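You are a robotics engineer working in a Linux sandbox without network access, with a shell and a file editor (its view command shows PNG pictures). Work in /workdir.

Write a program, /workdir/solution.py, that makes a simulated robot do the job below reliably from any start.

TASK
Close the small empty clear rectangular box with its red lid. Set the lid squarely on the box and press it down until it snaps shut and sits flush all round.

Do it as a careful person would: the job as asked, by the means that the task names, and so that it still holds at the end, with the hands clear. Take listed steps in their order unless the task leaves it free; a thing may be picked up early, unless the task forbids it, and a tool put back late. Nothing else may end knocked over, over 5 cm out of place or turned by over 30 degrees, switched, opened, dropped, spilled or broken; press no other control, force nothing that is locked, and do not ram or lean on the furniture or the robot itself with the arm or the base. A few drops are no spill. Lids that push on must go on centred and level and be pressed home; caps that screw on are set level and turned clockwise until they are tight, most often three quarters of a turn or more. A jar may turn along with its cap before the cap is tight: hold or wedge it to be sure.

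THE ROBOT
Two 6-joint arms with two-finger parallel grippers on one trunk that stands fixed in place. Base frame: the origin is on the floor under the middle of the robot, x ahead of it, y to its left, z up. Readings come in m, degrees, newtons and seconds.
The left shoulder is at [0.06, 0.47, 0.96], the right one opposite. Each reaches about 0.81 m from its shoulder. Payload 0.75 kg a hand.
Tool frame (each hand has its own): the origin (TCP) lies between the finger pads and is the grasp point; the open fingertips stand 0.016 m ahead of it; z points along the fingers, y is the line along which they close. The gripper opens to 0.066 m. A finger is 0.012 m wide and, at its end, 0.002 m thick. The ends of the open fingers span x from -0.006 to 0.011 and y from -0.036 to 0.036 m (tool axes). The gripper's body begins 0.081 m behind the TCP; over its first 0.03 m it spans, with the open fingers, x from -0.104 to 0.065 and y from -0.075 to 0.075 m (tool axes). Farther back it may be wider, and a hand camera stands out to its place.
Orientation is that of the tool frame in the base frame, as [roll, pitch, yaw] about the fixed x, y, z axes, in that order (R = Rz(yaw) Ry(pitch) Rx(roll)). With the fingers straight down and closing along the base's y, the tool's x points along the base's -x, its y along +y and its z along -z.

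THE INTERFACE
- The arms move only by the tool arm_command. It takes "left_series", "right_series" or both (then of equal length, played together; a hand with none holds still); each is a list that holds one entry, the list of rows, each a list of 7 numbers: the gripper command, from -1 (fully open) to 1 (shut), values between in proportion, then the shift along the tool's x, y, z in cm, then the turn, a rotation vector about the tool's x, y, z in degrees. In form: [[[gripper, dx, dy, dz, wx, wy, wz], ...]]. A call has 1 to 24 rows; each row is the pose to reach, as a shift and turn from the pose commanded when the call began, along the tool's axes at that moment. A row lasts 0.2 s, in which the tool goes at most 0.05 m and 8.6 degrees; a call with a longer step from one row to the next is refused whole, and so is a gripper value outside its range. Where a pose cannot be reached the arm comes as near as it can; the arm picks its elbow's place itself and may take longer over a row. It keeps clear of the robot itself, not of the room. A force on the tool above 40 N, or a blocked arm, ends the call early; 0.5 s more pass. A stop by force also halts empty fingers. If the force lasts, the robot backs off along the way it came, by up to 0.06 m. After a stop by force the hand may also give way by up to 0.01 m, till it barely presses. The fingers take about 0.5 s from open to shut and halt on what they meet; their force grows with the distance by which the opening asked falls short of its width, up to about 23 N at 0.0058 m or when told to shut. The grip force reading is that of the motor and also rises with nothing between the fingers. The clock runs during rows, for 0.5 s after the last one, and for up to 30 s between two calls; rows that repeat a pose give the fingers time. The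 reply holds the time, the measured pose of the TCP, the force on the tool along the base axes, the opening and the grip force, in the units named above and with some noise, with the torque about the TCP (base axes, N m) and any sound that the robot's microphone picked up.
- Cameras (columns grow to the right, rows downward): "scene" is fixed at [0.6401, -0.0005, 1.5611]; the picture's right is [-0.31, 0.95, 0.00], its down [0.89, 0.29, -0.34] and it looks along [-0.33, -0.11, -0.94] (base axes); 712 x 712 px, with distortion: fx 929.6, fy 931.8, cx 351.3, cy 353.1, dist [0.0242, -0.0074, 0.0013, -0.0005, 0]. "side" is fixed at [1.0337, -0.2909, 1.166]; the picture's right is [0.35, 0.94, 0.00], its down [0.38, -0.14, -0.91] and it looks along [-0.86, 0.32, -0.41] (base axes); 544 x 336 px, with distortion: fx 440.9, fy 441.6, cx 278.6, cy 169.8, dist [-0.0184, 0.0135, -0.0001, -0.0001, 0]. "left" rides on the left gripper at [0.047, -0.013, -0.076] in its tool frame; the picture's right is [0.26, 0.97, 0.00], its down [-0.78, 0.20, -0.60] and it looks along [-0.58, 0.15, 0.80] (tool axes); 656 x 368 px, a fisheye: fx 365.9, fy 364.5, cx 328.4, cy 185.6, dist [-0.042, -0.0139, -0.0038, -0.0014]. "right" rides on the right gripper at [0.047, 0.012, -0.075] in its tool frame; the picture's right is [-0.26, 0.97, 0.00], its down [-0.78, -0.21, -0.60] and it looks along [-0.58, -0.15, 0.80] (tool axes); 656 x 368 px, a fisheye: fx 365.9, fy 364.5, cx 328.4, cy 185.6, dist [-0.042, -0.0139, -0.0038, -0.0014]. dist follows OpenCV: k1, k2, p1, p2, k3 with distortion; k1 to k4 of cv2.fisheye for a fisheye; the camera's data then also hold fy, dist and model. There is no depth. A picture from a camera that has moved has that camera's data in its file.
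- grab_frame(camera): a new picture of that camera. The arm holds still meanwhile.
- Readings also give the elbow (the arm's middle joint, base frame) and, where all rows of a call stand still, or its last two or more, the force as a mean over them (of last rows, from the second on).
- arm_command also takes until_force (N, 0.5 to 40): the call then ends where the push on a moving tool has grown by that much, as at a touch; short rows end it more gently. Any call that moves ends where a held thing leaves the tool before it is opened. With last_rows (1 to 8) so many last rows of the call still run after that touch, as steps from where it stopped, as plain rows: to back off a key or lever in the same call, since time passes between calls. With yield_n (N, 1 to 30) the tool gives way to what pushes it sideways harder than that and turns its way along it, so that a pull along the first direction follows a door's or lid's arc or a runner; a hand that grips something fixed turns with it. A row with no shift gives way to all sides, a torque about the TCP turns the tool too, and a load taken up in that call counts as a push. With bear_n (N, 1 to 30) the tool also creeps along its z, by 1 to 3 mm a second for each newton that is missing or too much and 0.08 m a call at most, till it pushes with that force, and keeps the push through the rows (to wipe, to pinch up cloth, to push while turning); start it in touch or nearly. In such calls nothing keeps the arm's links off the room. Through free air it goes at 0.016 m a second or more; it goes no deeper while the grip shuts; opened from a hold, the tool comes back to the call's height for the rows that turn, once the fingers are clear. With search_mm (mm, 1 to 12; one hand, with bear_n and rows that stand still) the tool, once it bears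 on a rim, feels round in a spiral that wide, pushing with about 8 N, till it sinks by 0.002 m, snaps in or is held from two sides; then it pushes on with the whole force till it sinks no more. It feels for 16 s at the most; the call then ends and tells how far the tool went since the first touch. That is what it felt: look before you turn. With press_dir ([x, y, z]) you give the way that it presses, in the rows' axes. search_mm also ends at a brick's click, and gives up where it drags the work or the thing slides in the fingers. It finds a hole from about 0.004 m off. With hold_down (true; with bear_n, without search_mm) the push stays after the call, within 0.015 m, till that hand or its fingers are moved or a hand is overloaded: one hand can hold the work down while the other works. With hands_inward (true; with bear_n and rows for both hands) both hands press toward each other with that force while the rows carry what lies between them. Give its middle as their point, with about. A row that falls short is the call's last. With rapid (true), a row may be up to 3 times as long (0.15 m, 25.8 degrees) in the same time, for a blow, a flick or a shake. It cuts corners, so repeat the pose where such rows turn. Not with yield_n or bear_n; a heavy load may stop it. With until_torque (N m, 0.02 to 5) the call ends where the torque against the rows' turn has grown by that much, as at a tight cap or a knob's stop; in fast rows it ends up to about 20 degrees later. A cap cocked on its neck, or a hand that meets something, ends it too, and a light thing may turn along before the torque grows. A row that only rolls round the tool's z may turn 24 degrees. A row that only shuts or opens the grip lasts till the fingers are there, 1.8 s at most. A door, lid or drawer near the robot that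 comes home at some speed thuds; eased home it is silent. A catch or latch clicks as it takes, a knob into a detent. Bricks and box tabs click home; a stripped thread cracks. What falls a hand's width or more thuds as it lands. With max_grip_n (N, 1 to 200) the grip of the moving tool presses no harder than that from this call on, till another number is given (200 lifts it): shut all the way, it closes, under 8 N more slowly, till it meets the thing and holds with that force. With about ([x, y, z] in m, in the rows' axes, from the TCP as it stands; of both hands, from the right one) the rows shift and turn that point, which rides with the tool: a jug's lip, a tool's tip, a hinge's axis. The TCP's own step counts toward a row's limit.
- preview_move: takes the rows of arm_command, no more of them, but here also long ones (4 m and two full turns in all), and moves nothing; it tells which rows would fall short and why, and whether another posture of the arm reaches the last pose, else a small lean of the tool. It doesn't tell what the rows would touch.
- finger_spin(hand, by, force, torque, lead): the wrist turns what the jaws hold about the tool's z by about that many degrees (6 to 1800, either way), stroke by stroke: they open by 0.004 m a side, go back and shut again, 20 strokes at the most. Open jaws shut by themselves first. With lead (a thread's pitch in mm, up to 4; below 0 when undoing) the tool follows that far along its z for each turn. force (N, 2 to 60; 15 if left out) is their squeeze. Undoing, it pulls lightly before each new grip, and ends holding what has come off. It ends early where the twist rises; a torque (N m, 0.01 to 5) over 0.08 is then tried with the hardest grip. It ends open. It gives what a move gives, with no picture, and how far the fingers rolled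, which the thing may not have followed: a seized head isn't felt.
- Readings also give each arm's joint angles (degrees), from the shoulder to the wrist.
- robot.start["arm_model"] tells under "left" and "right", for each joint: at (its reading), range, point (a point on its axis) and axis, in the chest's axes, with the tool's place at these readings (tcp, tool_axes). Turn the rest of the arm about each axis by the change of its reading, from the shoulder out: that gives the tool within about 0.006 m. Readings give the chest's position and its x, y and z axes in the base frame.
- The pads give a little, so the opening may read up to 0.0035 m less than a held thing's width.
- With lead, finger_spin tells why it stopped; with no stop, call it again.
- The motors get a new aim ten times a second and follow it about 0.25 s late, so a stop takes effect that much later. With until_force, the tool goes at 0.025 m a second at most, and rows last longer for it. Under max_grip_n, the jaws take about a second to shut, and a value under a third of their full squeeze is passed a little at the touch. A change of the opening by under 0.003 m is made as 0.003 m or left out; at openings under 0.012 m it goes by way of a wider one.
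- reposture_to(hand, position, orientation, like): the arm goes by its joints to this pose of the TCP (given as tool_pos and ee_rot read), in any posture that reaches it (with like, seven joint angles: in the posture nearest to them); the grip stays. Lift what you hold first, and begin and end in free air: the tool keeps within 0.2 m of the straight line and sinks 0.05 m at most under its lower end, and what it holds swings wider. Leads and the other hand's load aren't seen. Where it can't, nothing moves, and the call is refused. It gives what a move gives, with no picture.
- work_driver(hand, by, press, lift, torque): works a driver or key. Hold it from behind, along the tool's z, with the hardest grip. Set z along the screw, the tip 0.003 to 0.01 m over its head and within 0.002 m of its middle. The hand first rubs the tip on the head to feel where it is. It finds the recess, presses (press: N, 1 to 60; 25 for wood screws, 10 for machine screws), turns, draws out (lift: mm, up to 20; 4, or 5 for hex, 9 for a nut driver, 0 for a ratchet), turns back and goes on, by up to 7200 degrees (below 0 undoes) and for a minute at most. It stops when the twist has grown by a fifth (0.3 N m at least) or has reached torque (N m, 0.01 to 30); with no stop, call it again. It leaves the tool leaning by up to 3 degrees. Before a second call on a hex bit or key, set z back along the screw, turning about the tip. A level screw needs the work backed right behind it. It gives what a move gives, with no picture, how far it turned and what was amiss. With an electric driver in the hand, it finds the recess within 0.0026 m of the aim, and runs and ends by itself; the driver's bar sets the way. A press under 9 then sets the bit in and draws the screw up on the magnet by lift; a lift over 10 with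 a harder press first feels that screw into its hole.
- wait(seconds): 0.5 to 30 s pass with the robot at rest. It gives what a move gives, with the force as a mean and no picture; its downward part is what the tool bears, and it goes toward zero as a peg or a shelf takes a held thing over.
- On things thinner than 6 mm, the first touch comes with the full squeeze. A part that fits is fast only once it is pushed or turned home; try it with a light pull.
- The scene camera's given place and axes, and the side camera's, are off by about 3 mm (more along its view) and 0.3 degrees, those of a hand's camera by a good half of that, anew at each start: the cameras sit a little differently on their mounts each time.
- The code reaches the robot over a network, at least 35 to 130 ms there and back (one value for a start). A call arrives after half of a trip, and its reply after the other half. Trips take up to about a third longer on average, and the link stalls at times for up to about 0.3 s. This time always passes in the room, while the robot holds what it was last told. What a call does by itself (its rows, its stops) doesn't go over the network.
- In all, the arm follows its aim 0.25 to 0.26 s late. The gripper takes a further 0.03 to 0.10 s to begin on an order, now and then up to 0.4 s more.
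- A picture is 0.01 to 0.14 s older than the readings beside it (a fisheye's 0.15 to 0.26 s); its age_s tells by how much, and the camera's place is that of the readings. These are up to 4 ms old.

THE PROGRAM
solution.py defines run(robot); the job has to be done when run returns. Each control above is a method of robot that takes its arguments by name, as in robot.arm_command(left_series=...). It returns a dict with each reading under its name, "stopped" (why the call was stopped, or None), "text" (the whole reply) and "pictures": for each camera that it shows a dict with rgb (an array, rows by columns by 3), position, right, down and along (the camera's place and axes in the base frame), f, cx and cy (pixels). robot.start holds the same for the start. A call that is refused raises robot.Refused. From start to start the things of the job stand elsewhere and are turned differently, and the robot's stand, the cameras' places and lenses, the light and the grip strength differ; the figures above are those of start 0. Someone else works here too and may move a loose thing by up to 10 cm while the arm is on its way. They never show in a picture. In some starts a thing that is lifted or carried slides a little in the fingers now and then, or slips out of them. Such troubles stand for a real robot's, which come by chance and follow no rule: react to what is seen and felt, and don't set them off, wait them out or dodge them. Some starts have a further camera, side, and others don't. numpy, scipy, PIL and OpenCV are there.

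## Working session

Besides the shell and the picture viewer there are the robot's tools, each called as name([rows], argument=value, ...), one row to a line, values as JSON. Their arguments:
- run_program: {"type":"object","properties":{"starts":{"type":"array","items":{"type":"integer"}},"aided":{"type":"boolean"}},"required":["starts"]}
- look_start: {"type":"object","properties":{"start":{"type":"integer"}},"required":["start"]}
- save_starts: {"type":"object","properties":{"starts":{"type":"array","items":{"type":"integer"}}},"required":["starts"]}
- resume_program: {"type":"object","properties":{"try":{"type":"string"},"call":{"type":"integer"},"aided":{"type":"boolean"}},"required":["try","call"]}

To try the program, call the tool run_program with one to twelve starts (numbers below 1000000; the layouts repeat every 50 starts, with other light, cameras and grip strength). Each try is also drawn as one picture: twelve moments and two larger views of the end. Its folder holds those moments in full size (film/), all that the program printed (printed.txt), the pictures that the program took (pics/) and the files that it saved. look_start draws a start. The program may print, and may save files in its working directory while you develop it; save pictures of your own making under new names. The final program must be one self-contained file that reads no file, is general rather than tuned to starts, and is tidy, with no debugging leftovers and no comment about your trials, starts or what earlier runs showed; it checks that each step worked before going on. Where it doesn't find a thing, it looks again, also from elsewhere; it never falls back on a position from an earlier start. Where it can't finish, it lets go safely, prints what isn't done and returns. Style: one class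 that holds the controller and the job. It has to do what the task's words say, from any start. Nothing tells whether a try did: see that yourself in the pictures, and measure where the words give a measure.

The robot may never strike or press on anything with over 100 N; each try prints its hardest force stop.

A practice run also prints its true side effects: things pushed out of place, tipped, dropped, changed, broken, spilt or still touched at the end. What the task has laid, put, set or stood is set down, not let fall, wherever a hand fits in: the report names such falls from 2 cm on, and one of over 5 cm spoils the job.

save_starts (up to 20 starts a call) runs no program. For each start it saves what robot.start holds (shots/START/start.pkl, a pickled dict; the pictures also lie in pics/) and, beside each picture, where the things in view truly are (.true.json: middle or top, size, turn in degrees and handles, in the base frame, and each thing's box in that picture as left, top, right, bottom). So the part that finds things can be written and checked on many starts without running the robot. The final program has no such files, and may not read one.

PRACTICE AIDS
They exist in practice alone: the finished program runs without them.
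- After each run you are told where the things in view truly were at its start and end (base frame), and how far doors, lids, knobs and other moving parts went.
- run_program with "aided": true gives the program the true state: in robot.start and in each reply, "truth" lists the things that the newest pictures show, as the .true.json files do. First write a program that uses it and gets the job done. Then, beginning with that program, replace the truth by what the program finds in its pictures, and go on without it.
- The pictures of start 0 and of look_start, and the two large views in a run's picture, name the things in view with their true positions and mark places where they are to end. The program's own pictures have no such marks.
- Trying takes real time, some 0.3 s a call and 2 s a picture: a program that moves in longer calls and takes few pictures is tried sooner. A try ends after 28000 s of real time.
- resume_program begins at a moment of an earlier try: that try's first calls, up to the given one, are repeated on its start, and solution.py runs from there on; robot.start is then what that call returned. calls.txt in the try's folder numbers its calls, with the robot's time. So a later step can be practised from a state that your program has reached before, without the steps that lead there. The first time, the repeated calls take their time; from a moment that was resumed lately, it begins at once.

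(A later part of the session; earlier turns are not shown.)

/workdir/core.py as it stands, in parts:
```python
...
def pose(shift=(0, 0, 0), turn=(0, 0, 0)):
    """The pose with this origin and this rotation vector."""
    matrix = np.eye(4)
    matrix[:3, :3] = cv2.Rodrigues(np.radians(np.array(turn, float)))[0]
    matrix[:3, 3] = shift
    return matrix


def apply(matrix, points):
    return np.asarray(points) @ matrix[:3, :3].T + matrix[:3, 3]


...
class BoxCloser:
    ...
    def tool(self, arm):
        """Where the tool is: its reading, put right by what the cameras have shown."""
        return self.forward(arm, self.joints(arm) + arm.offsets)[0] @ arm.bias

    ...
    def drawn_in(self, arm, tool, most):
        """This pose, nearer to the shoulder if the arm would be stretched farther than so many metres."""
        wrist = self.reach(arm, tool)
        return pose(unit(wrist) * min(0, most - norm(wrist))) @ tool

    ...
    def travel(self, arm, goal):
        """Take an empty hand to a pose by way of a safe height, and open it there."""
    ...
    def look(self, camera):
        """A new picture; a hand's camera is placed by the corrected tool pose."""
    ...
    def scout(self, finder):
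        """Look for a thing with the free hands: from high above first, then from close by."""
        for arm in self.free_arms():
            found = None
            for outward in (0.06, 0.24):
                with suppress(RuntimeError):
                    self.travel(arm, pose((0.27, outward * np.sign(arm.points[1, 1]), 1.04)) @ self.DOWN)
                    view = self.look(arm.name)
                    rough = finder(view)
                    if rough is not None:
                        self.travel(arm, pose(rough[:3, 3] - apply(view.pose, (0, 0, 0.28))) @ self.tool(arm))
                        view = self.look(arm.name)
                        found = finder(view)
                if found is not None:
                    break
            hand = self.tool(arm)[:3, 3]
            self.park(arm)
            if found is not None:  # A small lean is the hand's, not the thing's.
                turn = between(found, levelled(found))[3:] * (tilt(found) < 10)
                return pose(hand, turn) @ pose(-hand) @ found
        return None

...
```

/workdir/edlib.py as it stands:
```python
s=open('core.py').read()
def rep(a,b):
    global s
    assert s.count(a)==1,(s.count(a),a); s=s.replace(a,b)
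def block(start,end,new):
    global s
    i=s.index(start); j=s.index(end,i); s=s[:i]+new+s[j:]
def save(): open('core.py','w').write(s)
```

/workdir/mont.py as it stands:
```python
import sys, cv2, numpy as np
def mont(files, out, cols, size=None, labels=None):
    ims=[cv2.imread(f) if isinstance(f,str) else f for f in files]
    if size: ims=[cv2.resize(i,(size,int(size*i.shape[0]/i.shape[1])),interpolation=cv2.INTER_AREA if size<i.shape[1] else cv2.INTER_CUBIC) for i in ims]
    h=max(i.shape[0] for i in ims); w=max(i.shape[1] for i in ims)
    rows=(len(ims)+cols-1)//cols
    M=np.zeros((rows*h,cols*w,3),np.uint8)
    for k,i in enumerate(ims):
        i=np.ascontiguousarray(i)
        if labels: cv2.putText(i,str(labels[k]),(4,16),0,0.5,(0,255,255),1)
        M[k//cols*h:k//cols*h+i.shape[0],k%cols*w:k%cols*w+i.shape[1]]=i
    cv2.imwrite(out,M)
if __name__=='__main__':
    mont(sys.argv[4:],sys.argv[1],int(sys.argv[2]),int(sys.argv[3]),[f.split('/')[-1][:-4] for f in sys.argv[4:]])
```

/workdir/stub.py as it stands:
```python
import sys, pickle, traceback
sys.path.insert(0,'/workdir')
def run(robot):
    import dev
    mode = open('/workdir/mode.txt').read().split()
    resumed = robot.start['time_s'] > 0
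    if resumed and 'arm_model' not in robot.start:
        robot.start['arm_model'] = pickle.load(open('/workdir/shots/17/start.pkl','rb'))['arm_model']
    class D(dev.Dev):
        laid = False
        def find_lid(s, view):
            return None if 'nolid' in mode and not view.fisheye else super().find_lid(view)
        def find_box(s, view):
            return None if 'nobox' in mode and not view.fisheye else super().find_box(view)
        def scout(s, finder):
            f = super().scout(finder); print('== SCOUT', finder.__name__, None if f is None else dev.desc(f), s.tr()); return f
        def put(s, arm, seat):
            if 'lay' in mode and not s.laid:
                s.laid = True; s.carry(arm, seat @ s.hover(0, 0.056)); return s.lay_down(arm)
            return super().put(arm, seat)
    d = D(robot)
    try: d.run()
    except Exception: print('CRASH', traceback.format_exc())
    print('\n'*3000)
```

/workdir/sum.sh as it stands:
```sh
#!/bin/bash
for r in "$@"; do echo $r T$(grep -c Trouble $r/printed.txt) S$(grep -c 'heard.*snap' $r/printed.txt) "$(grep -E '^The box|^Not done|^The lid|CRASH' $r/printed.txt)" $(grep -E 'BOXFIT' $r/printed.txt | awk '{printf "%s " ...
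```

```bash
cd /workdir && grep -vE '^\s*$' runs/069_start541/printed.txt | grep -E '==|Trouble|!!|plan|CHECK' | cut -c1-240 | tail -80
```

```text
== survey call 0 t 0.0
== pick call 3 t 6.5
  plan inf 2.9 s
== pull_box call 3 t 6.5
  CHECK [-79.7  60.3   0. ] False  box [0.51, 0.157, 0.75] -134.0 t0 lid [0.53, -0.177, 0.738] -135.0 t0
Trouble: the rim was not seen below the hand
== recover call 9 t 21.1
== survey call 9 t 21.1
== pick call 10 t 21.1
  plan 5.3 right [ 0.5309 -0.1736  0.7218] rpy [ 0.   0.  45.2] 18 8.3 s
== take call 10 t 21.1 right [ 0.5309 -0.1736  0.7218] rpy [ 0.   0.  45.2] 18 0.0 0.003
== deliver call 24 t 46.1 right
== hand_over call 25 t 46.1 right [0.45   0.     0.8439] rpy [  0.   0. 100.] left 22
== carry call 25 t 46.1 right [0.45   0.     0.8439] rpy [  0.   0. 100.]
== take call 34 t 59.9 left [ 0.4504 -0.0005  0.8421] rpy [  0.2  -0.7 -80.1] 22 0.001 0.0015
== let_go call 47 t 76.8 right
== deliver call 51 t 86.6 left
== put call 52 t 86.6 left [0.5107 0.1617 0.7739] rpy [ 0.   0.  46.2]
== carry call 52 t 86.6 left [0.5065 0.1573 0.8447] rpy [  0.  -10.   46.2]
== let_go call 74 t 124.5 left
== survey call 76 t 128.2
== press call 79 t 135.2
   !! 98 stopped in row 6 (left hand): the force on the tool passed its limit at 40 N (the readings are from after the stop); the commanded pose is now the measured one
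Trouble: the left arm was stopped: stopped in row 6 (left hand): the force on the tool passed its limit at 40 N (the readings are from after the stop); the commanded pose is now the measured one
== recover call 98 t 166.8
== survey call 100 t 172.1
== SCOUT find_lid [0.5068 0.1435 0.7673] rpy [ 0.  0. 43.]  box [0.522, 0.163, 0.75] -134.0 t0 lid [0.517, 0.158, 0.788] 46.0 t7
== pick call 114 t 202.1
  plan 1.0 left [0.5068 0.1435 0.7673] rpy [ 0.  0. 43.] 22 0.9 s
== take call 114 t 202.1 left [0.5068 0.1435 0.7673] rpy [ 0.  0. 43.] 22 0.001 0.002
== deliver call 131 t 229.6 left
== put call 132 t 229.6 left [0.5141 0.1723 0.7739] rpy [ 0.   0.  49.2]
== carry call 132 t 229.6 left [0.5104 0.168  0.8447] rpy [  0.  -10.   49.2]
Trouble: something holds the left arm back
== recover call 149 t 251.6
== deliver call 149 t 251.6 left
== find_box_again call 150 t 251.6 left
== pull_box call 152 t 259.0
Trouble: the right arm cannot reach along that way
== recover call 161 t 278.3
== deliver call 161 t 278.3 left
== find_box_again call 162 t 278.3 left
== pull_box call 164 t 283.6
Trouble: the right arm cannot reach along that way
== recover call 173 t 303.0
== deliver call 173 t 303.0 left
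== put call 174 t 303.0 left [0.5317 0.1608 0.7739] rpy [ 0.   0.  40.2]
== carry call 174 t 303.0 left [0.5244 0.1546 0.8447] rpy [  0.  -10.   40.2]
Trouble: something holds the left arm back
== recover call 188 t 322.4
== lay_down call 188 t 322.4 left
== let_go call 191 t 328.4 left
== survey call 195 t 340.2
== SCOUT find_lid [0.5386 0.1282 0.7772] rpy [16.5 -2.  28. ]  box [0.525, 0.155, 0.75] -141.0 t0
== pick call 208 t 366.4
  plan inf 0.1 s
Trouble: no hand can bring the lid to the box
== recover call 208 t 366.4
== survey call 208 t 366.4
== SCOUT find_lid [0.5385 0.1282 0.7771] rpy [16.4 -2.  28. ]  box [0.525, 0.155, 0.75] -141.0 t0
== pick call 221 t 393.3
  plan inf 0.1 s
Trouble: no hand can bring the lid to the box
== recover call 221 t 393.3
== survey call 221 t 393.3
== pick call 222 t 393.3
  plan inf 0.1 s
Trouble: no hand can bring the lid to the box
== recover call 222 t 393.3
== survey call 222 t 393.3
== pick call 223 t 393.3
  plan inf 0.1 s
Trouble: no hand can bring the lid to the box
== recover call 223 t 393.3
== survey call 223 t 393.3
== pick call 224 t 393.3
  plan inf 0.1 s
Trouble: no hand can bring the lid to the box
== recover call 224 t 393.3
```

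```bash
cd /workdir && grep -vE '^\s*$' runs/069_start541/printed.txt | awk '/== put call 52/,/== recover call 98/' | cut -c1-260 | tail -60; ls runs/069_start541 runs/069_start541/pics | head -70
```

```text
    57 l err [ 1.  -1.5 -1.3  0.1  0.1 -0.5] q [ 58.  31.  94. -42.  48.  88.] F [-6.8, 13.7, 1.1] gap 0.0489 lag [-0.15  0.18 -1.6   0.77 -0.41  0.41]  box [0.51, 0.157, 0.75] -134.0 t0 lid [0.486, 0.103, 0.862] 5.0 t11
  [58] lid left share 0.97 [0.4905 0.1014 0.843 ] rpy [ 0.7 -9.8  4.5] d [ 0.9 -0.5 -0.   0.5  0.2  0.9]  box [0.51, 0.157, 0.75] -134.0 t0 lid [0.486, 0.103, 0.862] 5.0 t11
  held: tip front [-79.5   1.   -8.6] rot [ -0.3 -22.4  -0.6] gap 0.0489
    59 l err [ 0.9 -1.5 -2.1  0.2  0.  -0.3] q [ 56.  49.  61. -33.  80. 108.] F [-13.2, 18.7, 1.4] gap 0.0489 lag [-0.15  0.18 -1.6   0.77 -0.41  0.41]  box [0.51, 0.157, 0.75] -134.0 t0 lid [0.501, 0.155, 0.863] 47.0 t12
  [60] lid left share 0.99 [0.5087 0.1556 0.8423] rpy [ -0.  -10.3  45.8] d [ 1.   0.2 -0.5  0.1 -0.2 -0.1]  box [0.51, 0.157, 0.75] -134.0 t0 lid [0.501, 0.155, 0.863] 47.0 t12
  held: tip front [-80.3   1.5  -7.7] rot [ -0.2 -22.2  -0.6] gap 0.0489
  [61] lid scene share 0.83 [0.5045 0.1599 0.8518] rpy [ -1.6 -10.5  47.1] d [-4.2  4.3  9.5 -1.  -1.2  1. ]  box [0.51, 0.157, 0.75] -134.0 t0 lid [0.501, 0.155, 0.863] 47.0 t12
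     cal left [-0.1  0.1  0.2  0.6 -0.8  2.2] rest [ 0.4  1.3  0.7  0.2 -0.  -0.2]
    62 l err [ 0.6 -0.6 -1.6  0.1 -0.2  0. ] q [ 56.  50.  60. -33.  80. 108.] F [-12.2, 17.1, 3.7] gap 0.0489 lag [-0.19  0.18 -1.6   0.44 -0.17  0.41] 
  [63] lid left share 0.95 [0.5071 0.1572 0.8435] rpy [ -0.1 -10.2  46.3] d [ 0.1  0.4  0.1  0.  -0.   0. ]  box [0.51, 0.157, 0.75] -134.0 t0 lid [0.504, 0.151, 0.858] 46.0 t12
  held: tip front [-80.6   1.4  -7.7] rot [ -0.2 -22.2  -0.6] gap 0.0489
     cal left [-0.  -0.4  0.1  0.5 -0.6  2.3] rest [-0.2  3.1  0.1  0.4  0.  -0.2]
  BOXFIT left wide share 0.94 d [-2.  -0.9 -6.3  0.5  0.5  0.4] rel [ -3.7   0.5  82.1  -1.5 -10.2  -0.2] true [-8.5  0.2 77.5] yaw 0.0 tilt 12
    64 l err [-0.7 -1.5  1.4 -0.1  0.  -0.6] q [ 55.  52.  60. -33.  78. 107.] F [-11.0, 14.4, 4.6] gap 0.0489 lag [-0.35  0.18 -1.6   0.68 -0.17  0.25] 
  [65] lid left share 0.39 [0.5127 0.163  0.83  ] rpy [ 0.4 -9.9 45.7] d [ 0.   0.   0.   0.3  0.3 -0.2]  box [0.51, 0.157, 0.75] -134.0 t0 lid [0.508, 0.153, 0.849] 45.0 t19
  [65] lid left share 0.99 [0.511  0.1612 0.8393] rpy [  0.2 -17.1  45.7] d [-1.7 -1.8  9.3  5.3 -4.8 -0.3]  box [0.51, 0.157, 0.75] -134.0 t0 lid [0.508, 0.153, 0.849] 45.0 t19
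  held: tip front [-81.3   1.   -7.1] rot [ -0.3 -15.   -0.2] gap 0.0489
     cal left [ 0.  -0.7  0.2  0.2 -0.7  2.6] rest [-0.4  4.5 -0.2  0.6  0.  -0.2]
  BOXFIT left near share 0.98 d [ 0.1  1.2 -2.8  0.3  0.6 -0.3] rel [  0.3  -0.7  71.   -1.1 -17.5  -0.4] true [-4.3 -1.3 68.5] yaw -1.0 tilt 19
    66 l err [ 3.5  0.6  2.4  0.1 -0.4 -0.4] q [ 53.  52.  60. -26.  75. 105.] F [2.3, -6.1, 6.5] gap 0.0492 lag [-0.16  0.18 -1.6   0.7  -0.17  0.59] 
    67 l err [ 0.8 -0.4  0.6  0.2 -0.  -0.5] q [ 53.  52.  60. -26.  75. 105.] F [-1.7, 3.1, 7.4] gap 0.0492 lag [-0.16  0.15 -1.6   0.7  -0.17  0.85] 
    68 l err [-2.6  0.1 -3.7  0.2  0.5  0. ] q [ 54.  54.  61. -26.  73. 106.] F [-0.8, -0.4, 4.9] gap 0.0489 lag [-0.16  0.15 -1.6   0.4  -0.17  0.73] 
    69 l err [ 0.8 -2.7 -0.3 -0.6  0.   0.5] q [ 53.  54.  60. -26.  73. 106.] F [0.3, 0.6, -0.4] gap 0.0489 lag [-0.12  0.15 -1.96  0.4   0.66  0.73] 
    70 l err [ 0.2 -0.8 -2.1 -0.3  0.1  0.3] q [ 53.  54.  61. -26.  73. 106.] F [14.5, -18.5, -1.8] gap 0.0489 lag [-0.12  0.15 -2.25  0.4   0.66  0.98] 
    71 l err [-6.1 -4.8 -0.7  0.   0.4 -0.7] q [ 53.  54.  62. -26.  72. 105.] F [13.5, -24.2, -1.6] gap 0.0489 lag [-0.12  0.15 -2.25  0.4   0.66  0.98]  box [0.51, 0.157, 0.75] -134.0 t0 lid [0.5, 0.148, 0.814] 45.0 t24
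    72 l err [-1.3  0.1 -0.3  0.3 -0.  -0.5] q [ 50.  53.  63. -22.  70. 102.] F [-0.9, 0.2, -0.9] gap 0.0489 lag [-0.12  0.15 -2.25  0.4   0.66  0.98]  box [0.514, 0.164, 0.75] -134.0 t0 lid [0.51, 0.159, 0.808] 46.0 t20
    73 l err [-1.9  0.5  0.3  0.3 -0.   0.1] q [ 48.  51.  64. -14.  68.  97.] F [16.1, -19.7, -1.8] gap 0.0489 lag [-0.12  0.15 -2.25  0.4   0.66  0.98]  box [0.515, 0.167, 0.75] -135.0 t0 lid [0.513, 0.165, 0.798] 46.0 t13
== let_go call 74 t 124.5 left
    76 l err [-0.5  3.2 -0.1  0.4  0.  -0. ] q [ 49.  50.  64. -14.  70.  98.] F [-0.5, 1.7, -7.7] gap 0.066 lag [-0.12  0.15 -2.25  0.4   0.66  0.98]  box [0.517, 0.168, 0.75] -135.0 t0 lid [0.514, 0.166, 0.789] 47.0 t7
== survey call 76 t 128.2
    77 l err [-1.2  2.  -0.7  0.3  0.4  0.1] q [ 49.  38.  56. -13.  89.  93.] F [-0.6, 0.7, -8.2] gap 0.066 lag [-0.12  0.15 -2.25  0.4   0.66  0.98]  box [0.517, 0.168, 0.75] -135.0 t0 lid [0.514, 0.166, 0.789] 47.0 t7
    78 l err [-3.5  1.4  2.7 -0.6 -1.   0.4] q [  3. -18. 115.   1.  81.   4.] F [10.7, -2.1, 3.5] gap 0.066 lag [-0.12  0.15 -2.25  0.4   0.66  0.98]  box [0.517, 0.168, 0.75] -135.0 t0 lid [0.514, 0.166, 0.789] 47.0 t7
  [79] lid scene share 0.95 [0.513  0.1745 0.7609] rpy [ 3.8 -8.2 46.3] d [ -5.    6.5 -22.5   8.6  -2.8  -1.4]  box [0.517, 0.168, 0.75] -135.0 t0 lid [0.514, 0.166, 0.789] 47.0 t7
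  [79] lid scene share 0.84 [0.5147 0.1718 0.7689] rpy [ 0.1 -0.1 49.3] d [ -3.3   3.8 -14.6   0.2   0.    1.3]  box [0.517, 0.168, 0.75] -135.0 t0 lid [0.514, 0.166, 0.789] 47.0 t7
  [79] lid scene share 0.96 [0.5131 0.1744 0.7613] rpy [ 3.7 -8.  46.4] d [ 0.1 -0.1  0.4 -0.2  0.1  0.1]  box [0.517, 0.168, 0.75] -135.0 t0 lid [0.514, 0.166, 0.789] 47.0 t7
  [79] lid scene share 0.84 [0.5141 0.1723 0.7664] rpy [ 0.2 -0.1 49.2] d [-0.7  0.5 -2.5  0.2  0.1 -0.1]  box [0.517, 0.168, 0.75] -135.0 t0 lid [0.514, 0.166, 0.789] 47.0 t7
== press call 79 t 135.2
    80 l err [-3.6  3.3 -5.1  0.1  0.7  0.3] q [33. 15. 96.  0. 49. -0.] F [-11.1, 8.3, 0.6] gap 0.066 lag [-0.12  0.15 -2.25  0.4   0.66  0.98]  box [0.517, 0.168, 0.75] -135.0 t0 lid [0.514, 0.166, 0.789] 47.0 t7
    81 l err [-2.4  0.5 -1.3 -0.   0.3 -0. ] q [ 33.  20. 101.   0.  38.  -0.] F [1.8, -2.1, 6.8] gap 0.066 lag [-0.12  0.15 -2.25  0.4   0.66  0.98]  box [0.517, 0.168, 0.75] -135.0 t0 lid [0.514, 0.166, 0.789] 47.0 t7
  [82] lid left share 0.82 [0.5121 0.1682 0.7777] rpy [ 1.2 -6.6 44. ] d [-2.  -4.1  3.7  5.7 -3.7 -5.2]  box [0.517, 0.168, 0.75] -135.0 t0 lid [0.514, 0.166, 0.789] 47.0 t7
     cal left [-2.1  0.2  0.4  6.3 -0.6  0.2] rest [0.6 5.9 0.8 1.5 0.1 0. ]
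    83 l err [-3.3  2.8 -4.2  0.2  0.9  0.2] q [37. 35. 86. -9. 40.  3.] F [-13.2, 11.1, 2.8] gap 0.0 lag [-0.12  0.3  -2.25  0.36  0.07  0.98] 
    84 l err [-1.6 -0.3 -1.5  0.   0.4 -0.2] q [37. 35. 86. -9. 40.  3.] F [-8.6, 7.7, 2.9] gap 0.0 lag [-0.12  0.26 -2.25  0.36  0.01  0.98] 
    85 l err [-2.4  0.3  0.2  0.2  0.4  0.2] q [37. 36. 86. -9. 38.  4.] F [2.1, 0.0, 5.3] gap 0.0 lag [-0.12  0.26 -2.25  0.54  0.01  0.81] 
    86 l err [ 0.4  0.  -1.   0.   0.   0.2] q [ 37.  37.  86. -10.  38.   4.] F [-12.1, 8.3, 5.3] gap 0.0 lag [-0.12  0.26 -2.25  0.37  0.12  0.81] 
    87 l err [ 0.3  0.2  0.8  0.  -0.1  0.2] q [ 37.  37.  86. -10.  36.   4.] F [1.0, -0.6, 5.6] gap 0.0 lag [-0.12  0.26 -2.25  0.37  0.12  0.81]  box [0.517, 0.168, 0.75] -135.0 t0 lid [0.514, 0.166, 0.789] 47.0 t7
    88 l err [ 1.1  0.6  4.4 -0.2 -0.5  0.4] q [ 37.  37.  87. -10.  36.   5.] F [1.3, -0.5, 9.5] gap 0.0 lag [-0.12  0.26 -2.25  0.37  0.12  0.81]  box [0.517, 0.168, 0.75] -135.0 t0 lid [0.514, 0.165, 0.789] 47.0 t7
    89 l err [ 2.6 -0.7  8.4 -0.3 -1.  -0. ] q [ 37.  37.  87. -10.  35.   4.] F [-0.4, 1.8, 12.1] gap 0.0 lag [-0.12  0.26 -2.25  0.37  0.12  0.81]  box [0.518, 0.167, 0.75] -134.0 t0 lid [0.515, 0.164, 0.788] 46.0 t7
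    90 l err [ 3.9 -2.  12.1 -0.8 -1.6 -0.5] q [ 37.  37.  87. -10.  34.   4.] F [-4.5, 5.4, 12.5] gap 0.0 lag [-0.12  0.26 -2.25  0.37  0.12  0.81]  box [0.519, 0.166, 0.75] -134.0 t0 lid [0.515, 0.163, 0.788] 46.0 t7
    91 l err [ 5.3 -3.5 15.9 -1.  -1.8 -0.4] q [ 37.  37.  87. -10.  33.   4.] F [1.4, 0.4, 17.1] gap 0.0 lag [-0.12  0.26 -2.25  0.37  0.12  0.81]  box [0.519, 0.166, 0.75] -134.0 t0 lid [0.516, 0.162, 0.788] 46.0 t7
    92 l err [ 6.5 -4.7 19.8 -1.2 -2.1 -0.4] q [ 37.  37.  88. -10.  33.   4.] F [4.3, -2.8, 20.7] gap 0.0 lag [-0.12  0.26 -2.25  0.37  0.12  0.81]  box [0.519, 0.166, 0.75] -134.0 t0 lid [0.516, 0.162, 0.788] 46.0 t7
    93 l err [ 7.8 -5.8 23.6 -1.5 -2.4 -0.5] q [ 37.  37.  88. -10.  32.   4.] F [2.4, -1.5, 24.3] gap 0.0 lag [-0.12  0.26 -2.25  0.37  0.12  0.81]  box [0.519, 0.165, 0.75] -134.0 t0 lid [0.516, 0.161, 0.788] 46.0 t7
    94 l err [ 9.2 -7.  28.  -1.6 -2.9 -0.5] q [ 37.  37.  88. -11.  31.   4.] F [1.2, 1.5, 25.6] gap 0.0 lag [-0.12  0.26 -2.25  0.37  0.12  0.81]  box [0.52, 0.165, 0.75] -134.0 t0 lid [0.517, 0.16, 0.788] 46.0 t7
    95 l err [11.1 -8.3 31.8 -2.2 -3.4 -0.6] q [ 37.  37.  89. -10.  30.   4.] F [-6.0, 3.6, 28.3] gap 0.0 lag [-0.12  0.26 -2.25  0.37  0.12  0.81]  box [0.521, 0.164, 0.75] -134.0 t0 lid [0.518, 0.16, 0.788] 46.0 t7
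    96 l err [12.8 -9.  35.7 -2.4 -3.8 -0.5] q [ 37.  37.  89. -11.  30.   4.] F [-2.2, 0.6, 30.9] gap 0.0 lag [-0.12  0.26 -2.25  0.37  0.12  0.81]  box [0.521, 0.164, 0.75] -134.0 t0 lid [0.518, 0.16, 0.788] 46.0 t7
    97 l err [14.1 -9.7 39.9 -2.7 -4.4 -0.4] q [ 37.  37.  90. -11.  29.   5.] F [-3.7, 2.9, 29.8] gap 0.0 lag [-0.12  0.26 -2.25  0.37  0.12  0.81]  box [0.521, 0.164, 0.75] -134.0 t0 lid [0.518, 0.159, 0.788] 46.0 t7
   !! 98 stopped in row 6 (left hand): the force on the tool passed its limit at 40 N (the readings are from after the stop); the commanded pose is now the measured one
    98 l err [ 15.3 -11.6  44.4  -2.8  -4.5  -0.7] q [ 37.  37.  89. -11.  28.   4.] F [0.2, -1.3, 0.2] gap 0.0003 lag [-0.12  0.26 -2.25  0.37  0.12  0.81]  box [0.522, 0.163, 0.75] -134.0 t0 lid [0.517, 0.158, 0.788] 46.0 t7
Trouble: the left arm was stopped: stopped in row 6 (left hand): the force on the tool passed its limit at 40 N (the readings are from after the stop); the commanded pose is now the measured one
== recover call 98 t 166.8
runs/069_start541:
calls.txt
film
film.png
pics
printed.txt
rec.pkl
solution.py

runs/069_start541/pics:
000_left.json
000_left.png
000_right.json
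000_right.png
000_scene.json
000_scene.png
000_side.json
000_side.png
004_scene.json
004_scene.png
008_left.json
008_left.png
012_scene.json
012_scene.png
013_scene.json
013_scene.png
017_right.json
017_right.png
019_right.json
019_right.png
023_right.json
023_right.png
029_right.json
029_right.png
032_right.json
032_right.png
034_right.json
034_right.png
037_right.json
037_right.png
039_right.json
039_right.png
040_scene.json
040_scene.png
046_left.json
046_left.png
048_left.json
048_left.png
052_left.json
052_left.png
058_left.json
058_left.png
065_left.json
065_left.png
067_left.json
067_left.png
070_left.json
070_left.png
072_left.json
072_left.png
075_left.json
075_left.png
076_scene.json
076_scene.png
078_left.json
078_left.png
080_left.json
080_left.png
098_scene.json
098_scene.png
```

```bash
cd /workdir && python mont.py /tmp/m.png 2 700 runs/069_start541/pics/013_scene.png runs/069_start541/pics/076_scene.png runs/069_start541/pics/067_left.png runs/069_start541/pics/080_left.png
```

```text
(no output)
```

View /tmp/m.png

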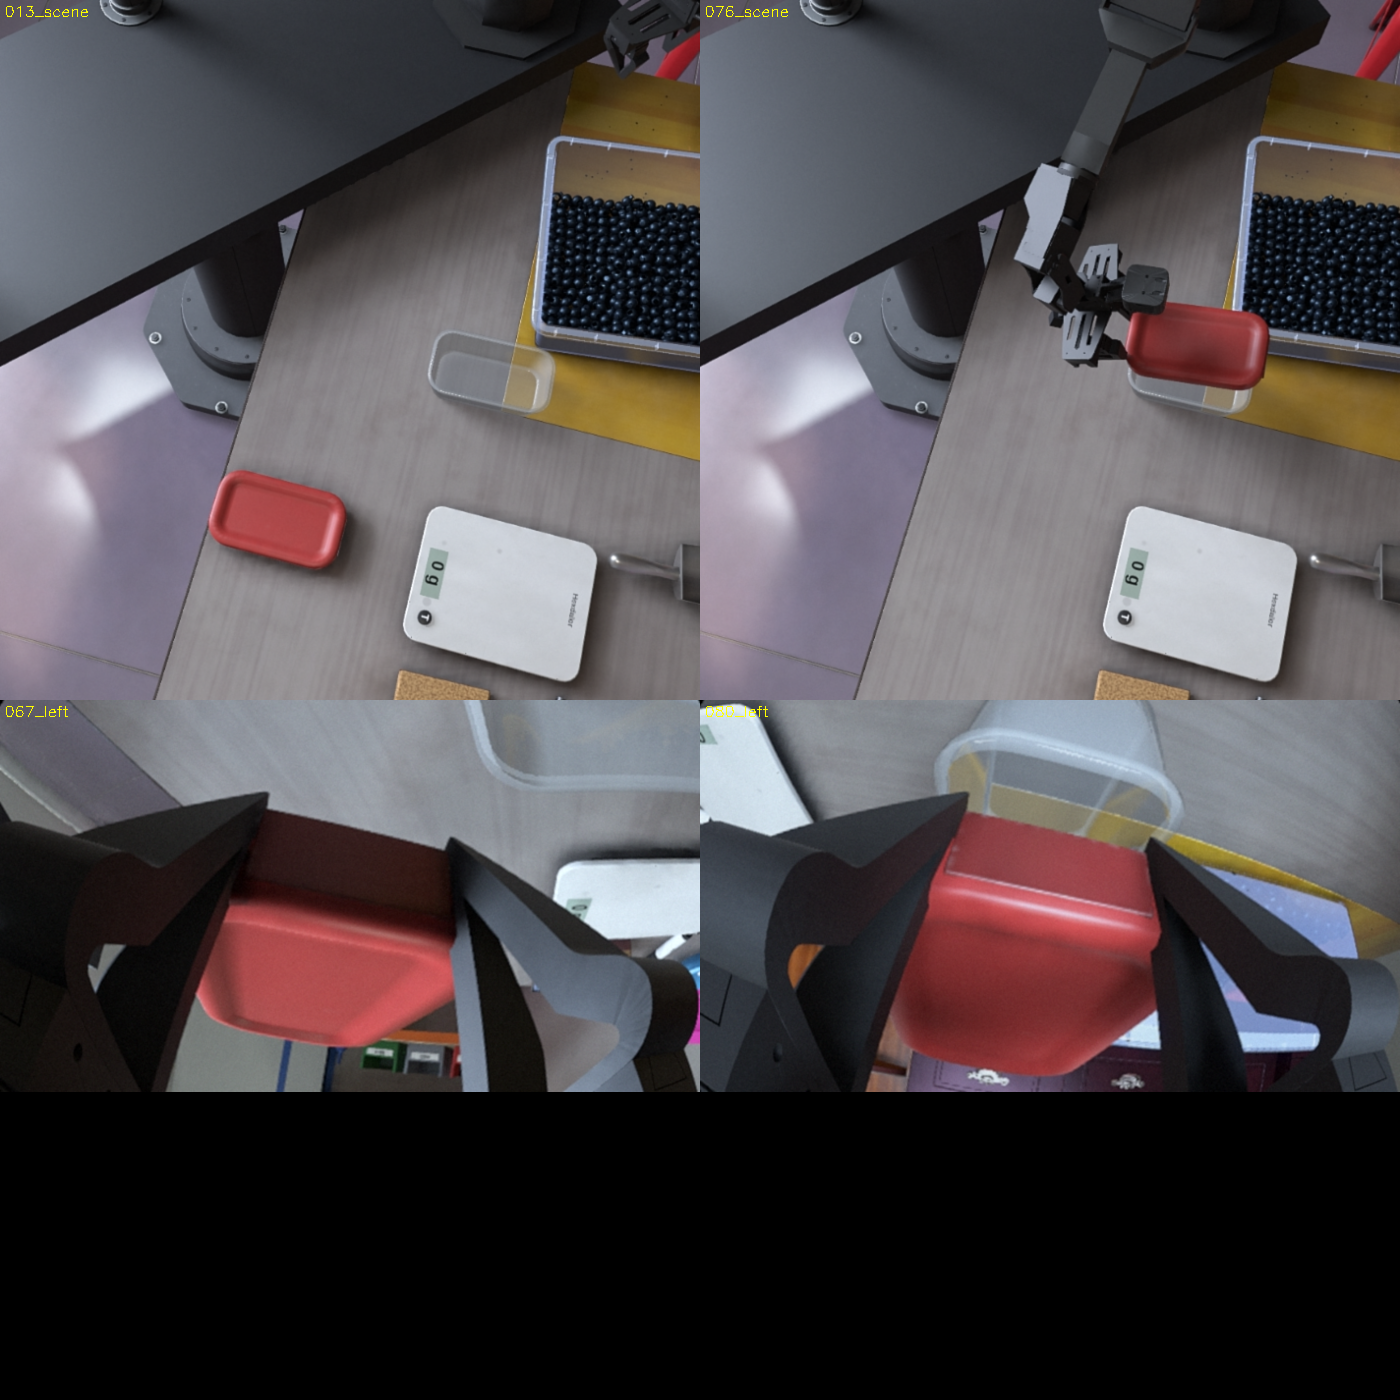

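```bash
cd /workdir && cp core.py core_v16.py && cat > e8.py <<'EOF'
from edlib import *
rep("""                        self.travel(arm, pose(rough[:3, 3] - apply(view.pose, (0, 0, 0.28))) @ self.tool(arm))
                        view = self.look(arm.name)
                        found = finder(view)
""","""                        close = pose(rough[:3, 3] - apply(view.pose, (0, 0, 0.28))) @ self.tool(arm)
                        self.travel(arm, self.drawn_in(arm, close, 0.56))
                        found = finder(self.look(arm.name))
""")
save()
EOF
python e8.py && cp stub.py solution.py && cat mode.txt
```

```text
normal
```

run_program(starts=[91,641,691,764], aided=true)

```text
start 91: the program ran to its end; ended at 224 s after 127 calls; force stops 0; side effects: none; picture: runs/070_start91/film.png
truly, at the start (base frame, m): sample box middle [0.588, 0.098, 0.75], turned -134.0 degrees; cord lock middle [0.36, 0.75, 0.73], turned -125.0 degrees; plastic dish middle [0.399, 0.724, 0.739], turned -135.0 degrees; cord lock middle [0.383, 0.755, 0.73], turned 15.0 degrees; burred cord lock middle [0.372, 0.673, 0.73], turned -50.0 degrees; cord lock without plunger middle [0.398, 0.741, 0.73], turned -95.0 degrees; cord lock middle [0.397, 0.781, 0.73], turned 65.0 degrees; burred cord lock middle [0.423, 0.72, 0.73], turned -87.0 degrees; cord lock middle [0.422, 0.756, 0.73], turned -165.0 degrees; burred cord lock middle [0.444, 0.76, 0.73], turned -105.0 degrees; cord lock middle [0.449, 0.697, 0.73], turned -53.0 degrees; cord lock middle [0.453, 0.745, 0.73], turned -145.0 degrees; cord lock middle [0.456, 0.712, 0.73], turned -173.0 degrees; cord lock middle [0.456, 0.728, 0.73], turned 5.0 degrees; lid middle [0.53, -0.177, 0.738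], turned -135.0 degrees; table label middle [0.593, 0.852, 0.72], turned -106.0 degrees
truly, at the end (base frame, m): sample box middle [0.582, 0.092, 0.75], turned -129.0 degrees; storage box middle [0.493, 0.416, 0.788], turned -129.0 degrees; burred cord lock middle [0.372, 0.673, 0.73], turned -50.0 degrees; cord lock middle [0.449, 0.697, 0.73], turned -53.0 degrees; plastic dish middle [0.399, 0.724, 0.739], turned -135.0 degrees; burred cord lock plunger middle [0.423, 0.713, 0.73], slid to -0.0 (shut 0.0, open 0.003); burred cord lock middle [0.423, 0.72, 0.73], turned -87.0 degrees; cord lock middle [0.456, 0.712, 0.73], turned -173.0 degrees; cord lock without plunger middle [0.398, 0.741, 0.73], turned -95.0 degrees; cord lock middle [0.36, 0.75, 0.73], turned -125.0 degrees; cord lock middle [0.456, 0.728, 0.73], turned 5.0 degrees; cord lock middle [0.383, 0.755, 0.73], turned 15.0 degrees; black cord lock plunger middle [0.447, 0.74, 0.73], slid to -0.0 (shut 0.0, open 0.003); black cord lock plunger middle [0.415, 0.754, 0.73], slid to -0.0 (shut 0.0, open 0.003); cord lock middle [0.453, 0.745, 0.73], turned -145.0 degrees; cord lock middle [0.422, 0.756, 0.73], turned -165.0 degrees
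truly, parts that move: kitchen scale tare button slides from 0 (shut) to 2 (open) mm: -0 at the start, -0 to -0 on the way, -0 at the end; black cord lock plunger slides from 0 (shut) to 3 (open) mm: -0 at the start, -0 to -0 on the way, -0 at the end; burred cord lock plunger slides from 0 (shut) to 3 (open) mm: -0 at the start, -0 to -0 on the way, -0 at the end

start 641: the program ran to its end; ended at 216 s after 128 calls; force stops 2, the hardest at 40 N; side effects: none; picture: runs/070_start641/film.png
truly, at the start (base frame, m): sample box middle [0.588, 0.098, 0.75], turned -134.0 degrees; lid middle [0.53, -0.177, 0.738], turned -135.0 degrees; storage box middle [0.493, 0.416, 0.788], turned -129.0 degrees
truly, at the end (base frame, m): sample box middle [0.578, 0.088, 0.75], turned -130.0 degrees; storage box middle [0.493, 0.416, 0.788], turned -129.0 degrees
truly, parts that move: kitchen scale tare button slides from 0 (shut) to 2 (open) mm: -0 at the start, -0 to -0 on the way, -0 at the end

start 691: the program ran to its end; ended at 165 s after 93 calls; force stops 0; side effects: none; picture: runs/070_start691/film.png
truly, at the start (base frame, m): sample box middle [0.588, 0.098, 0.75], turned -134.0 degrees; lid middle [0.53, -0.177, 0.738], turned -135.0 degrees; storage box middle [0.493, 0.416, 0.788], turned -129.0 degrees
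truly, at the end (base frame, m): sample box middle [0.512, 0.032, 0.75], turned -112.0 degrees; storage box middle [0.493, 0.416, 0.788], turned -129.0 degrees; plastic dish middle [0.399, 0.724, 0.739], turned -135.0 degrees
truly, parts that move: kitchen scale tare button slides from 0 (shut) to 2 (open) mm: -0 at the start, -0 to -0 on the way, -0 at the end

start 764: the program ran to its end; ended at 170 s after 96 calls; force stops 0; side effects: none; picture: runs/070_start764/film.png
truly, at the start (base frame, m): sample box middle [0.336, 0.082, 0.75], turned -13.0 degrees; lid middle [0.35, -0.1, 0.738], turned 180.0 degrees; kitchen scale tare button middle [0.559, -0.17, 0.739], slid to -0.0 (shut 0.0, open 0.002); sanding block middle [0.6, -0.265, 0.735], turned -178.0 degrees; rubber stamp middle [0.575, -0.345, 0.759], turned 180.0 degrees; kitchen scale middle [0.645, -0.115, 0.729], turned -90.0 degrees; ink pad middle [0.605, -0.445, 0.728], turned -90.0 degrees; marker pen middle [0.73, -0.285, 0.729], turned -100.0 degrees; storage box middle [0.743, 0.345, 0.788], turned -174.0 degrees
truly, at the end (base frame, m): sample box middle [0.349, 0.072, 0.75], turned -10.0 degrees; rubber stamp middle [0.575, -0.345, 0.759], turned 180.0 degrees; ink pad middle [0.605, -0.445, 0.728], turned -90.0 degrees; sanding block middle [0.6, -0.265, 0.735], turned -178.0 degrees; lid middle [0.349, 0.072, 0.779], turned 169.0 degrees
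truly, parts that move: kitchen scale tare button slides from 0 (shut) to 2 (open) mm: -0 at the start, -0 to -0 on the way, -0 at the end
```

```bash
cd /workdir && cp final_a.py solution.py; ./sum.sh runs/070_*; for r in 91 641 691; do echo "--- $r"; grep -vE '^\s*$' runs/070_start$r/printed.txt | grep -E '==|Trouble|!!|plan|CHECK' | cut -c1-220; done
```

```text
runs/070_start641 T3 S1 The box is shut. 0.94 0.93 lid [0.578, 0.088, 0.779] -130.0 t0
runs/070_start691 T1 S1 The box is shut. 0.98 0.93 lid [0.512, 0.032, 0.779] -112.0 t0
runs/070_start764 T0 S1 The box is shut. 0.98 0.93 lid [0.349, 0.072, 0.779] 169.0 t0
runs/070_start91 T1 S1 The box is shut. 0.96 0.89 lid [0.582, 0.092, 0.779] -129.0 t0
--- 91
== survey call 0 t 0.0
== pick call 3 t 6.6
  plan inf 2.3 s
== pull_box call 3 t 6.6
  CHECK [-37.7 -35.6   0. ] False  box [0.552, 0.064, 0.75] -132.0 t0 lid [0.53, -0.177, 0.738] -135.0 t0
== survey call 20 t 43.4
== pick call 21 t 43.4
  plan 3.0 right [ 0.5335 -0.1826  0.7194] rpy [ 0.   0.  44.9] 22 0.1 s
== take call 21 t 43.4 right [ 0.5335 -0.1826  0.7194] rpy [ 0.   0.  44.9] 22 0.0 0.003
== deliver call 36 t 65.5 right
== put call 37 t 65.5 right [0.555  0.0616 0.7747] rpy [ 0.   0.  47.5]
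== carry call 37 t 65.5 right [0.5507 0.057  0.8454] rpy [  0.  -10.   47.5]
   !! 38 stopped in row 5 (right hand): the held thing left the tool; the commanded pose is now the measured one
Trouble: the right arm was stopped: stopped in row 5 (right hand): the held thing left the tool; the commanded pose is now the measured one
== recover call 38 t 67.5
== let_go call 38 t 67.5 right
== survey call 42 t 76.7
== pick call 43 t 76.7
  plan 4.3 right [ 0.5391 -0.1764  0.7327] rpy [ 0.   0.  44.3] 22 0.6 s
== take call 43 t 76.7 right [ 0.5391 -0.1764  0.7327] rpy [ 0.   0.  44.3] 22 0.0 0.003
== deliver call 57 t 98.0 right
== put call 58 t 98.0 right [0.5558 0.0624 0.7753] rpy [ 0.   0.  47.5]
== carry call 58 t 98.0 right [0.552  0.0582 0.846 ] rpy [ -0.  -10.   47.5]
== let_go call 79 t 129.9 right
== survey call 81 t 133.6
== SCOUT find_lid [0.5565 0.0724 0.7738] rpy [ 0.   0.  46.9]  box [0.556, 0.076, 0.75] -130.0 t0
== press call 96 t 164.4
   !! 109 heard: snap
== survey call 112 t 192.5
== SCOUT find_lid [0.5832 0.0876 0.7721] rpy [ 0.  0. 48.]  box [0.582, 0.092, 0.75] -129.0 t0
--- 641
== survey call 0 t 0.0
== pick call 3 t 6.2
  plan inf 3.6 s
== pull_box call 3 t 6.2
  CHECK [-34.4 -28.    0. ] False  box [0.553, 0.07, 0.75] -131.0 t0 lid [0.53, -0.177, 0.738] -135.0 t0
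== survey call 17 t 38.9
== pick call 18 t 38.9
  plan 3.3 right [ 0.5214 -0.1788  0.7218] rpy [ 0.  0. 45.] 22 0.4 s
== take call 18 t 38.9 right [ 0.5214 -0.1788  0.7218] rpy [ 0.  0. 45.] 22 0.0 0.003
== deliver call 32 t 60.4 right
== put call 33 t 60.4 right [0.5462 0.0694 0.7742] rpy [ 0.   0.  49.2]
== carry call 33 t 60.4 right [0.5421 0.0646 0.8449] rpy [  0.  -10.   49.2]
   !! 34 stopped in row 8 (right hand): the held thing left the tool; the commanded pose is now the measured one
Trouble: the right arm was stopped: stopped in row 8 (right hand): the held thing left the tool; the commanded pose is now the measured one
== recover call 34 t 63.1
== let_go call 34 t 63.1 right
== survey call 38 t 72.5
== pick call 39 t 72.5
  plan 3.4 right [ 0.5266 -0.1829  0.7322] rpy [ 0.   0.  51.3] 26 0.3 s
== take call 39 t 72.5 right [ 0.5266 -0.1829  0.7322] rpy [ 0.   0.  51.3] 26 0.0 0.003
== deliver call 53 t 94.1 right
== put call 54 t 94.1 right [0.5462 0.0693 0.7742] rpy [ 0.   0.  49.3]
== carry call 54 t 94.1 right [0.5394 0.0613 0.8449] rpy [  0.  -10.   49.3]
   !! 55 stopped in row 10 (right hand): the held thing left the tool; the commanded pose is now the measured one
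Trouble: the right arm was stopped: stopped in row 10 (right hand): the held thing left the tool; the commanded pose is now the measured one
== recover call 55 t 97.2
== let_go call 55 t 97.2 right
== survey call 59 t 106.6
== pick call 60 t 106.6
  plan 4.6 right [ 0.5166 -0.1919  0.7322] rpy [ 0.   0.  50.9] 18 0.9 s
== take call 60 t 106.6 right [ 0.5166 -0.1919  0.7322] rpy [ 0.   0.  50.9] 18 0.0 0.003
== deliver call 76 t 131.7 right
== put call 77 t 131.7 right [0.5463 0.0693 0.7742] rpy [ 0.   0.  49.2]
== carry call 77 t 131.7 right [0.5456 0.0684 0.8449] rpy [ -0.  -10.   49.2]
== let_go call 100 t 166.7 right
   !! 102 stopped in row 3 (right hand): the force on the tool passed its limit at 40 N (the readings are from after the stop); the commanded pose is now the measured one
Trouble: the right arm was stopped: stopped in row 3 (right hand): the force on the tool passed its limit at 40 N (the readings are from after the stop); the commanded pose is now the measured one
== recover call 102 t 169.4
   !! 103 stopped in row 3 (right hand): the force on the tool passed its limit at 40 N (the readings are from after the stop); the commanded pose is now the measured one
== survey call 103 t 170.6
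== press call 106 t 176.6
   !! 122 heard: snap
== survey call 125 t 210.6
--- 691
== survey call 0 t 0.0
== pick call 3 t 6.6
  plan inf 1.9 s
== pull_box call 3 t 6.6
  CHECK [-0.1 -0.1  0. ] True  box [0.588, 0.098, 0.75] -134.0 t0 lid [0.53, -0.177, 0.738] -135.0 t0
Trouble: the rim was not seen below the hand
== recover call 11 t 23.0
== survey call 11 t 23.0
== pick call 12 t 23.0
  plan inf 1.5 s
== pull_box call 12 t 23.0
  CHECK [-138.9 -121.5    0. ] False  box [0.448, -0.023, 0.75] -114.0 t0 lid [0.53, -0.177, 0.738] -135.0 t0
== survey call 30 t 60.5
== pick call 31 t 60.5
  plan 0.8 right [ 0.5277 -0.1831  0.7234] rpy [ 0.   0.  45.1] 18 0.1 s
== take call 31 t 60.5 right [ 0.5277 -0.1831  0.7234] rpy [ 0.   0.  45.1] 18 0.0 0.003
== deliver call 48 t 86.1 right
== put call 49 t 86.1 right [ 0.4463 -0.0275  0.7739] rpy [ 0.   0.  65.6]
== carry call 49 t 86.1 right [ 0.4456 -0.0292  0.8446] rpy [  0.  -10.   65.6]
== let_go call 67 t 113.8 right
== survey call 69 t 117.6
== press call 72 t 124.2
   !! 86 heard: snap
== survey call 90 t 159.5
```

```bash
cd /workdir && grep -vE '^\s*$' runs/070_start641/printed.txt | awk '/== put call 77/,/== press call/' | cut -c1-250 | tail -32; echo; grep -c "left the tool" runs/*/printed.txt | grep -v ':0' 
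```

```text
  [89] lid right share 0.86 [0.5442 0.0679 0.8459] rpy [-0.4 -9.4 49.4] d [-1.2 -0.7  1.2 -0.5  0.3 -0.1]  box [0.553, 0.07, 0.75] -131.0 t0 lid [0.551, 0.068, 0.857] -131.0 t13
  held: tip front [-81.2  -0.   -5.4] rot [  0.  -17.9  -2.8] gap 0.0491
     cal right [ 0.7 -0.4  0.4 -2.8  2.6 -0.8] rest [ 0.4  2.1 -1.4  0.4  0.2 -0.1]
  BOXFIT right wide share 0.94 d [-1.1 -4.9 -5.2 -3.1  0.6  0.3] rel [ -5.5  -1.2  82.1   2.7 -14.8  -0.4] true [-2.8  0.2 76.5] yaw 0.0 tilt 13
    90 r err [ 0.  -0.  -5.7 -0.2  0.5  0. ] q [46. 52. 58.  5. 39. -0.] F [-18.0, -20.8, 1.8] gap 0.0491 lag [-0.24  0.2  -2.67 -0.15  0.14  0.55] 
    91 r err [-0.4  2.4  0.8 -0.  -0.   0.2] q [46. 52. 58.  4. 40.  0.] F [22.1, 20.5, -6.5] gap 0.0491 lag [-0.24  0.03 -2.9  -0.15  0.14  1.27] 
  [92] lid right share 0.83 [0.5528 0.0758 0.8286] rpy [  0.  -10.4  49.7] d [ 1.   0.7 -1.2  0.4 -0.2  0.1]  box [0.553, 0.07, 0.75] -131.0 t0 lid [0.559, 0.08, 0.835] -131.0 t11
  held: tip front [-82.2   0.3  -3.4] rot [ -0.1 -17.5  -2.9] gap 0.0491
     cal right [ 0.7 -0.3  0.6 -2.5  2.1 -0.9] rest [ 1.2  1.7 -1.5  0.3  0.1 -0.1]
  BOXFIT right near share 0.93 d [-0.1  0.1  0.7 -0.5  0.1  0.1] rel [ 12.9   1.2  53.2   0.5 -11.2   0.1] true [11.5  1.9 54.5] yaw 0.0 tilt 11
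    93 r err [ 0.3 -4.  -1.  -0.1  0.1 -0.4] q [46. 48. 68.  4. 34.  1.] F [16.7, 15.5, -8.0] gap 0.0491 lag [-0.02  0.03 -2.52 -0.15  0.14  0.35] 
    94 r err [ 0.1 -1.8  0.7 -0.2 -0.   0. ] q [46. 48. 67.  4. 35.  0.] F [-15.0, -15.1, 4.5] gap 0.0491 lag [-0.02  0.13 -2.52  0.1  -0.13  0.35] 
    95 r err [ 0.6  0.4  2.7  0.2 -0.2  0.1] q [46. 50. 67.  4. 33.  0.] F [-9.7, -10.3, 5.4] gap 0.0491 lag [-0.02  0.14 -2.52  0.35 -0.15  0.35] 
    96 r err [ 0.8  0.8  0.8  0.3 -0.4 -0. ] q [46. 50. 67.  4. 32.  0.] F [-5.2, -5.1, 5.1] gap 0.0491 lag [-0.02  0.14 -2.52  0.41 -0.15  0.35] 
    97 r err [-1.5 -0.9 -4.2 -0.1  0.3 -0.1] q [46. 53. 63.  4. 34.  0.] F [-16.8, -17.8, 3.6] gap 0.0491 lag [-0.02  0.14 -2.52  0.41 -0.15  0.35]  box [0.553, 0.071, 0.75] -131.0 t0 lid [0.552, 0.069, 0.793] -131.0 t10
    98 r err [-1.7  0.  -4.1 -0.1  0.4  0.2] q [47. 57. 53.  4. 45.  1.] F [-20.2, -21.7, 3.9] gap 0.0491 lag [-0.02  0.14 -2.52  0.41 -0.15  0.35]  box [0.555, 0.074, 0.75] -131.0 t0 lid [0.555, 0.074, 0.786] -131.0 t5
    99 r err [-1.9  2.2 -1.7  0.   0.4  0.5] q [47. 66. 35.  3. 62.  1.] F [-24.1, -26.1, 4.0] gap 0.0491 lag [-0.02  0.14 -2.52  0.41 -0.15  0.35]  box [0.556, 0.077, 0.75] -131.0 t0 lid [0.557, 0.077, 0.781] -131.0 t0
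== let_go call 100 t 166.7 right
   !! 102 stopped in row 3 (right hand): the force on the tool passed its limit at 40 N (the readings are from after the stop); the commanded pose is now the measured one
    102 r err [10.9 13.8 -8.8  0.2  0.3  0.6] q [47. 65. 36.  4. 62.  1.] F [-23.2, -25.5, 2.0] gap 0.0659 lag [-0.02  0.14 -2.52  0.41 -0.15  0.35]  box [0.557, 0.078, 0.75] -131.0 t0 lid [0.558, 0.078, 0.781] -131.0 t0
Trouble: the right arm was stopped: stopped in row 3 (right hand): the force on the tool passed its limit at 40 N (the readings are from after the stop); the commanded pose is now the measured one
== recover call 102 t 169.4
   !! 103 stopped in row 3 (right hand): the force on the tool passed its limit at 40 N (the readings are from after the stop); the commanded pose is now the measured one
    103 r err [  30.1   32.  -127.5   -0.8    0.7   -0.1] q [47. 61. 41.  4. 62.  1.] F [-20.6, -20.8, 2.7] gap 0.0659 lag [-0.15  0.15 -1.6   0.7  -0.1   0.5 ]  box [0.557, 0.078, 0.75] -131.0 t0 lid [0.558, 0.078, 0.781] -131.0 t0
== survey call 103 t 170.6
    104 r err [-0.1  0.9 -7.4 -0.1  0.1  0.1] q [47. 40. 57.  4. 67.  1.] F [18.5, 19.3, -0.8] gap 0.0659 lag [-0.15  0.15 -1.6   0.7  -0.1   0.5 ]  box [0.557, 0.078, 0.75] -131.0 t0 lid [0.558, 0.078, 0.781] -131.0 t0
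    105 r err [ 0.5 -0.4 -2.7  1.1 -0.8  0.2] q [  3. -16. 116.   1.  80.   3.] F [13.9, 1.5, 3.6] gap 0.0659 lag [-0.15  0.15 -1.6   0.7  -0.1   0.5 ]  box [0.557, 0.078, 0.75] -131.0 t0
  [106] lid scene share 1.00 [0.5504 0.0767 0.7684] rpy [-3.5 -1.5 48.7] d [ -3.6   2.7 -15.3  -1.1  -3.6   0.7]  box [0.557, 0.078, 0.75] -131.0 t0
  [106] lid scene share 1.00 [0.55   0.077  0.7673] rpy [-0.2 -0.2 49. ] d [ -4.    3.  -16.4  -0.   -0.3   1. ]  box [0.557, 0.078, 0.75] -131.0 t0
  [106] lid scene share 1.00 [0.5504 0.0767 0.7684] rpy [-3.5 -1.5 48.7] d [ 0. -0.  0. -0. -0.  0.]  box [0.557, 0.078, 0.75] -131.0 t0
  [106] lid scene share 1.00 [0.55   0.077  0.7673] rpy [-0.2 -0.2 49. ] d [-0.   0.  -0.  -0.  -0.3  0. ]  box [0.557, 0.078, 0.75] -131.0 t0
== press call 106 t 176.6

runs/012_start3/printed.txt:2
runs/016_start2/printed.txt:2
runs/020_start2/printed.txt:2
runs/024_start17/printed.txt:6
runs/024_start19/printed.txt:2
runs/026_start122/printed.txt:4
runs/027_start172/printed.txt:2
runs/030_start250/printed.txt:2
runs/031_start250/printed.txt:2
runs/032_start309/printed.txt:2
runs/033_start378/printed.txt:2
runs/034_start414/printed.txt:2
runs/036_start462/printed.txt:4
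runs/038_start36/printed.txt:1
runs/049_start41/printed.txt:1
runs/065_start464/printed.txt:2
runs/066_start141/printed.txt:2
runs/066_start41/printed.txt:2
runs/068_start141/printed.txt:2
runs/068_start341/printed.txt:2
runs/069_start91/printed.txt:2
runs/070_start641/printed.txt:4
runs/070_start91/printed.txt:2
```

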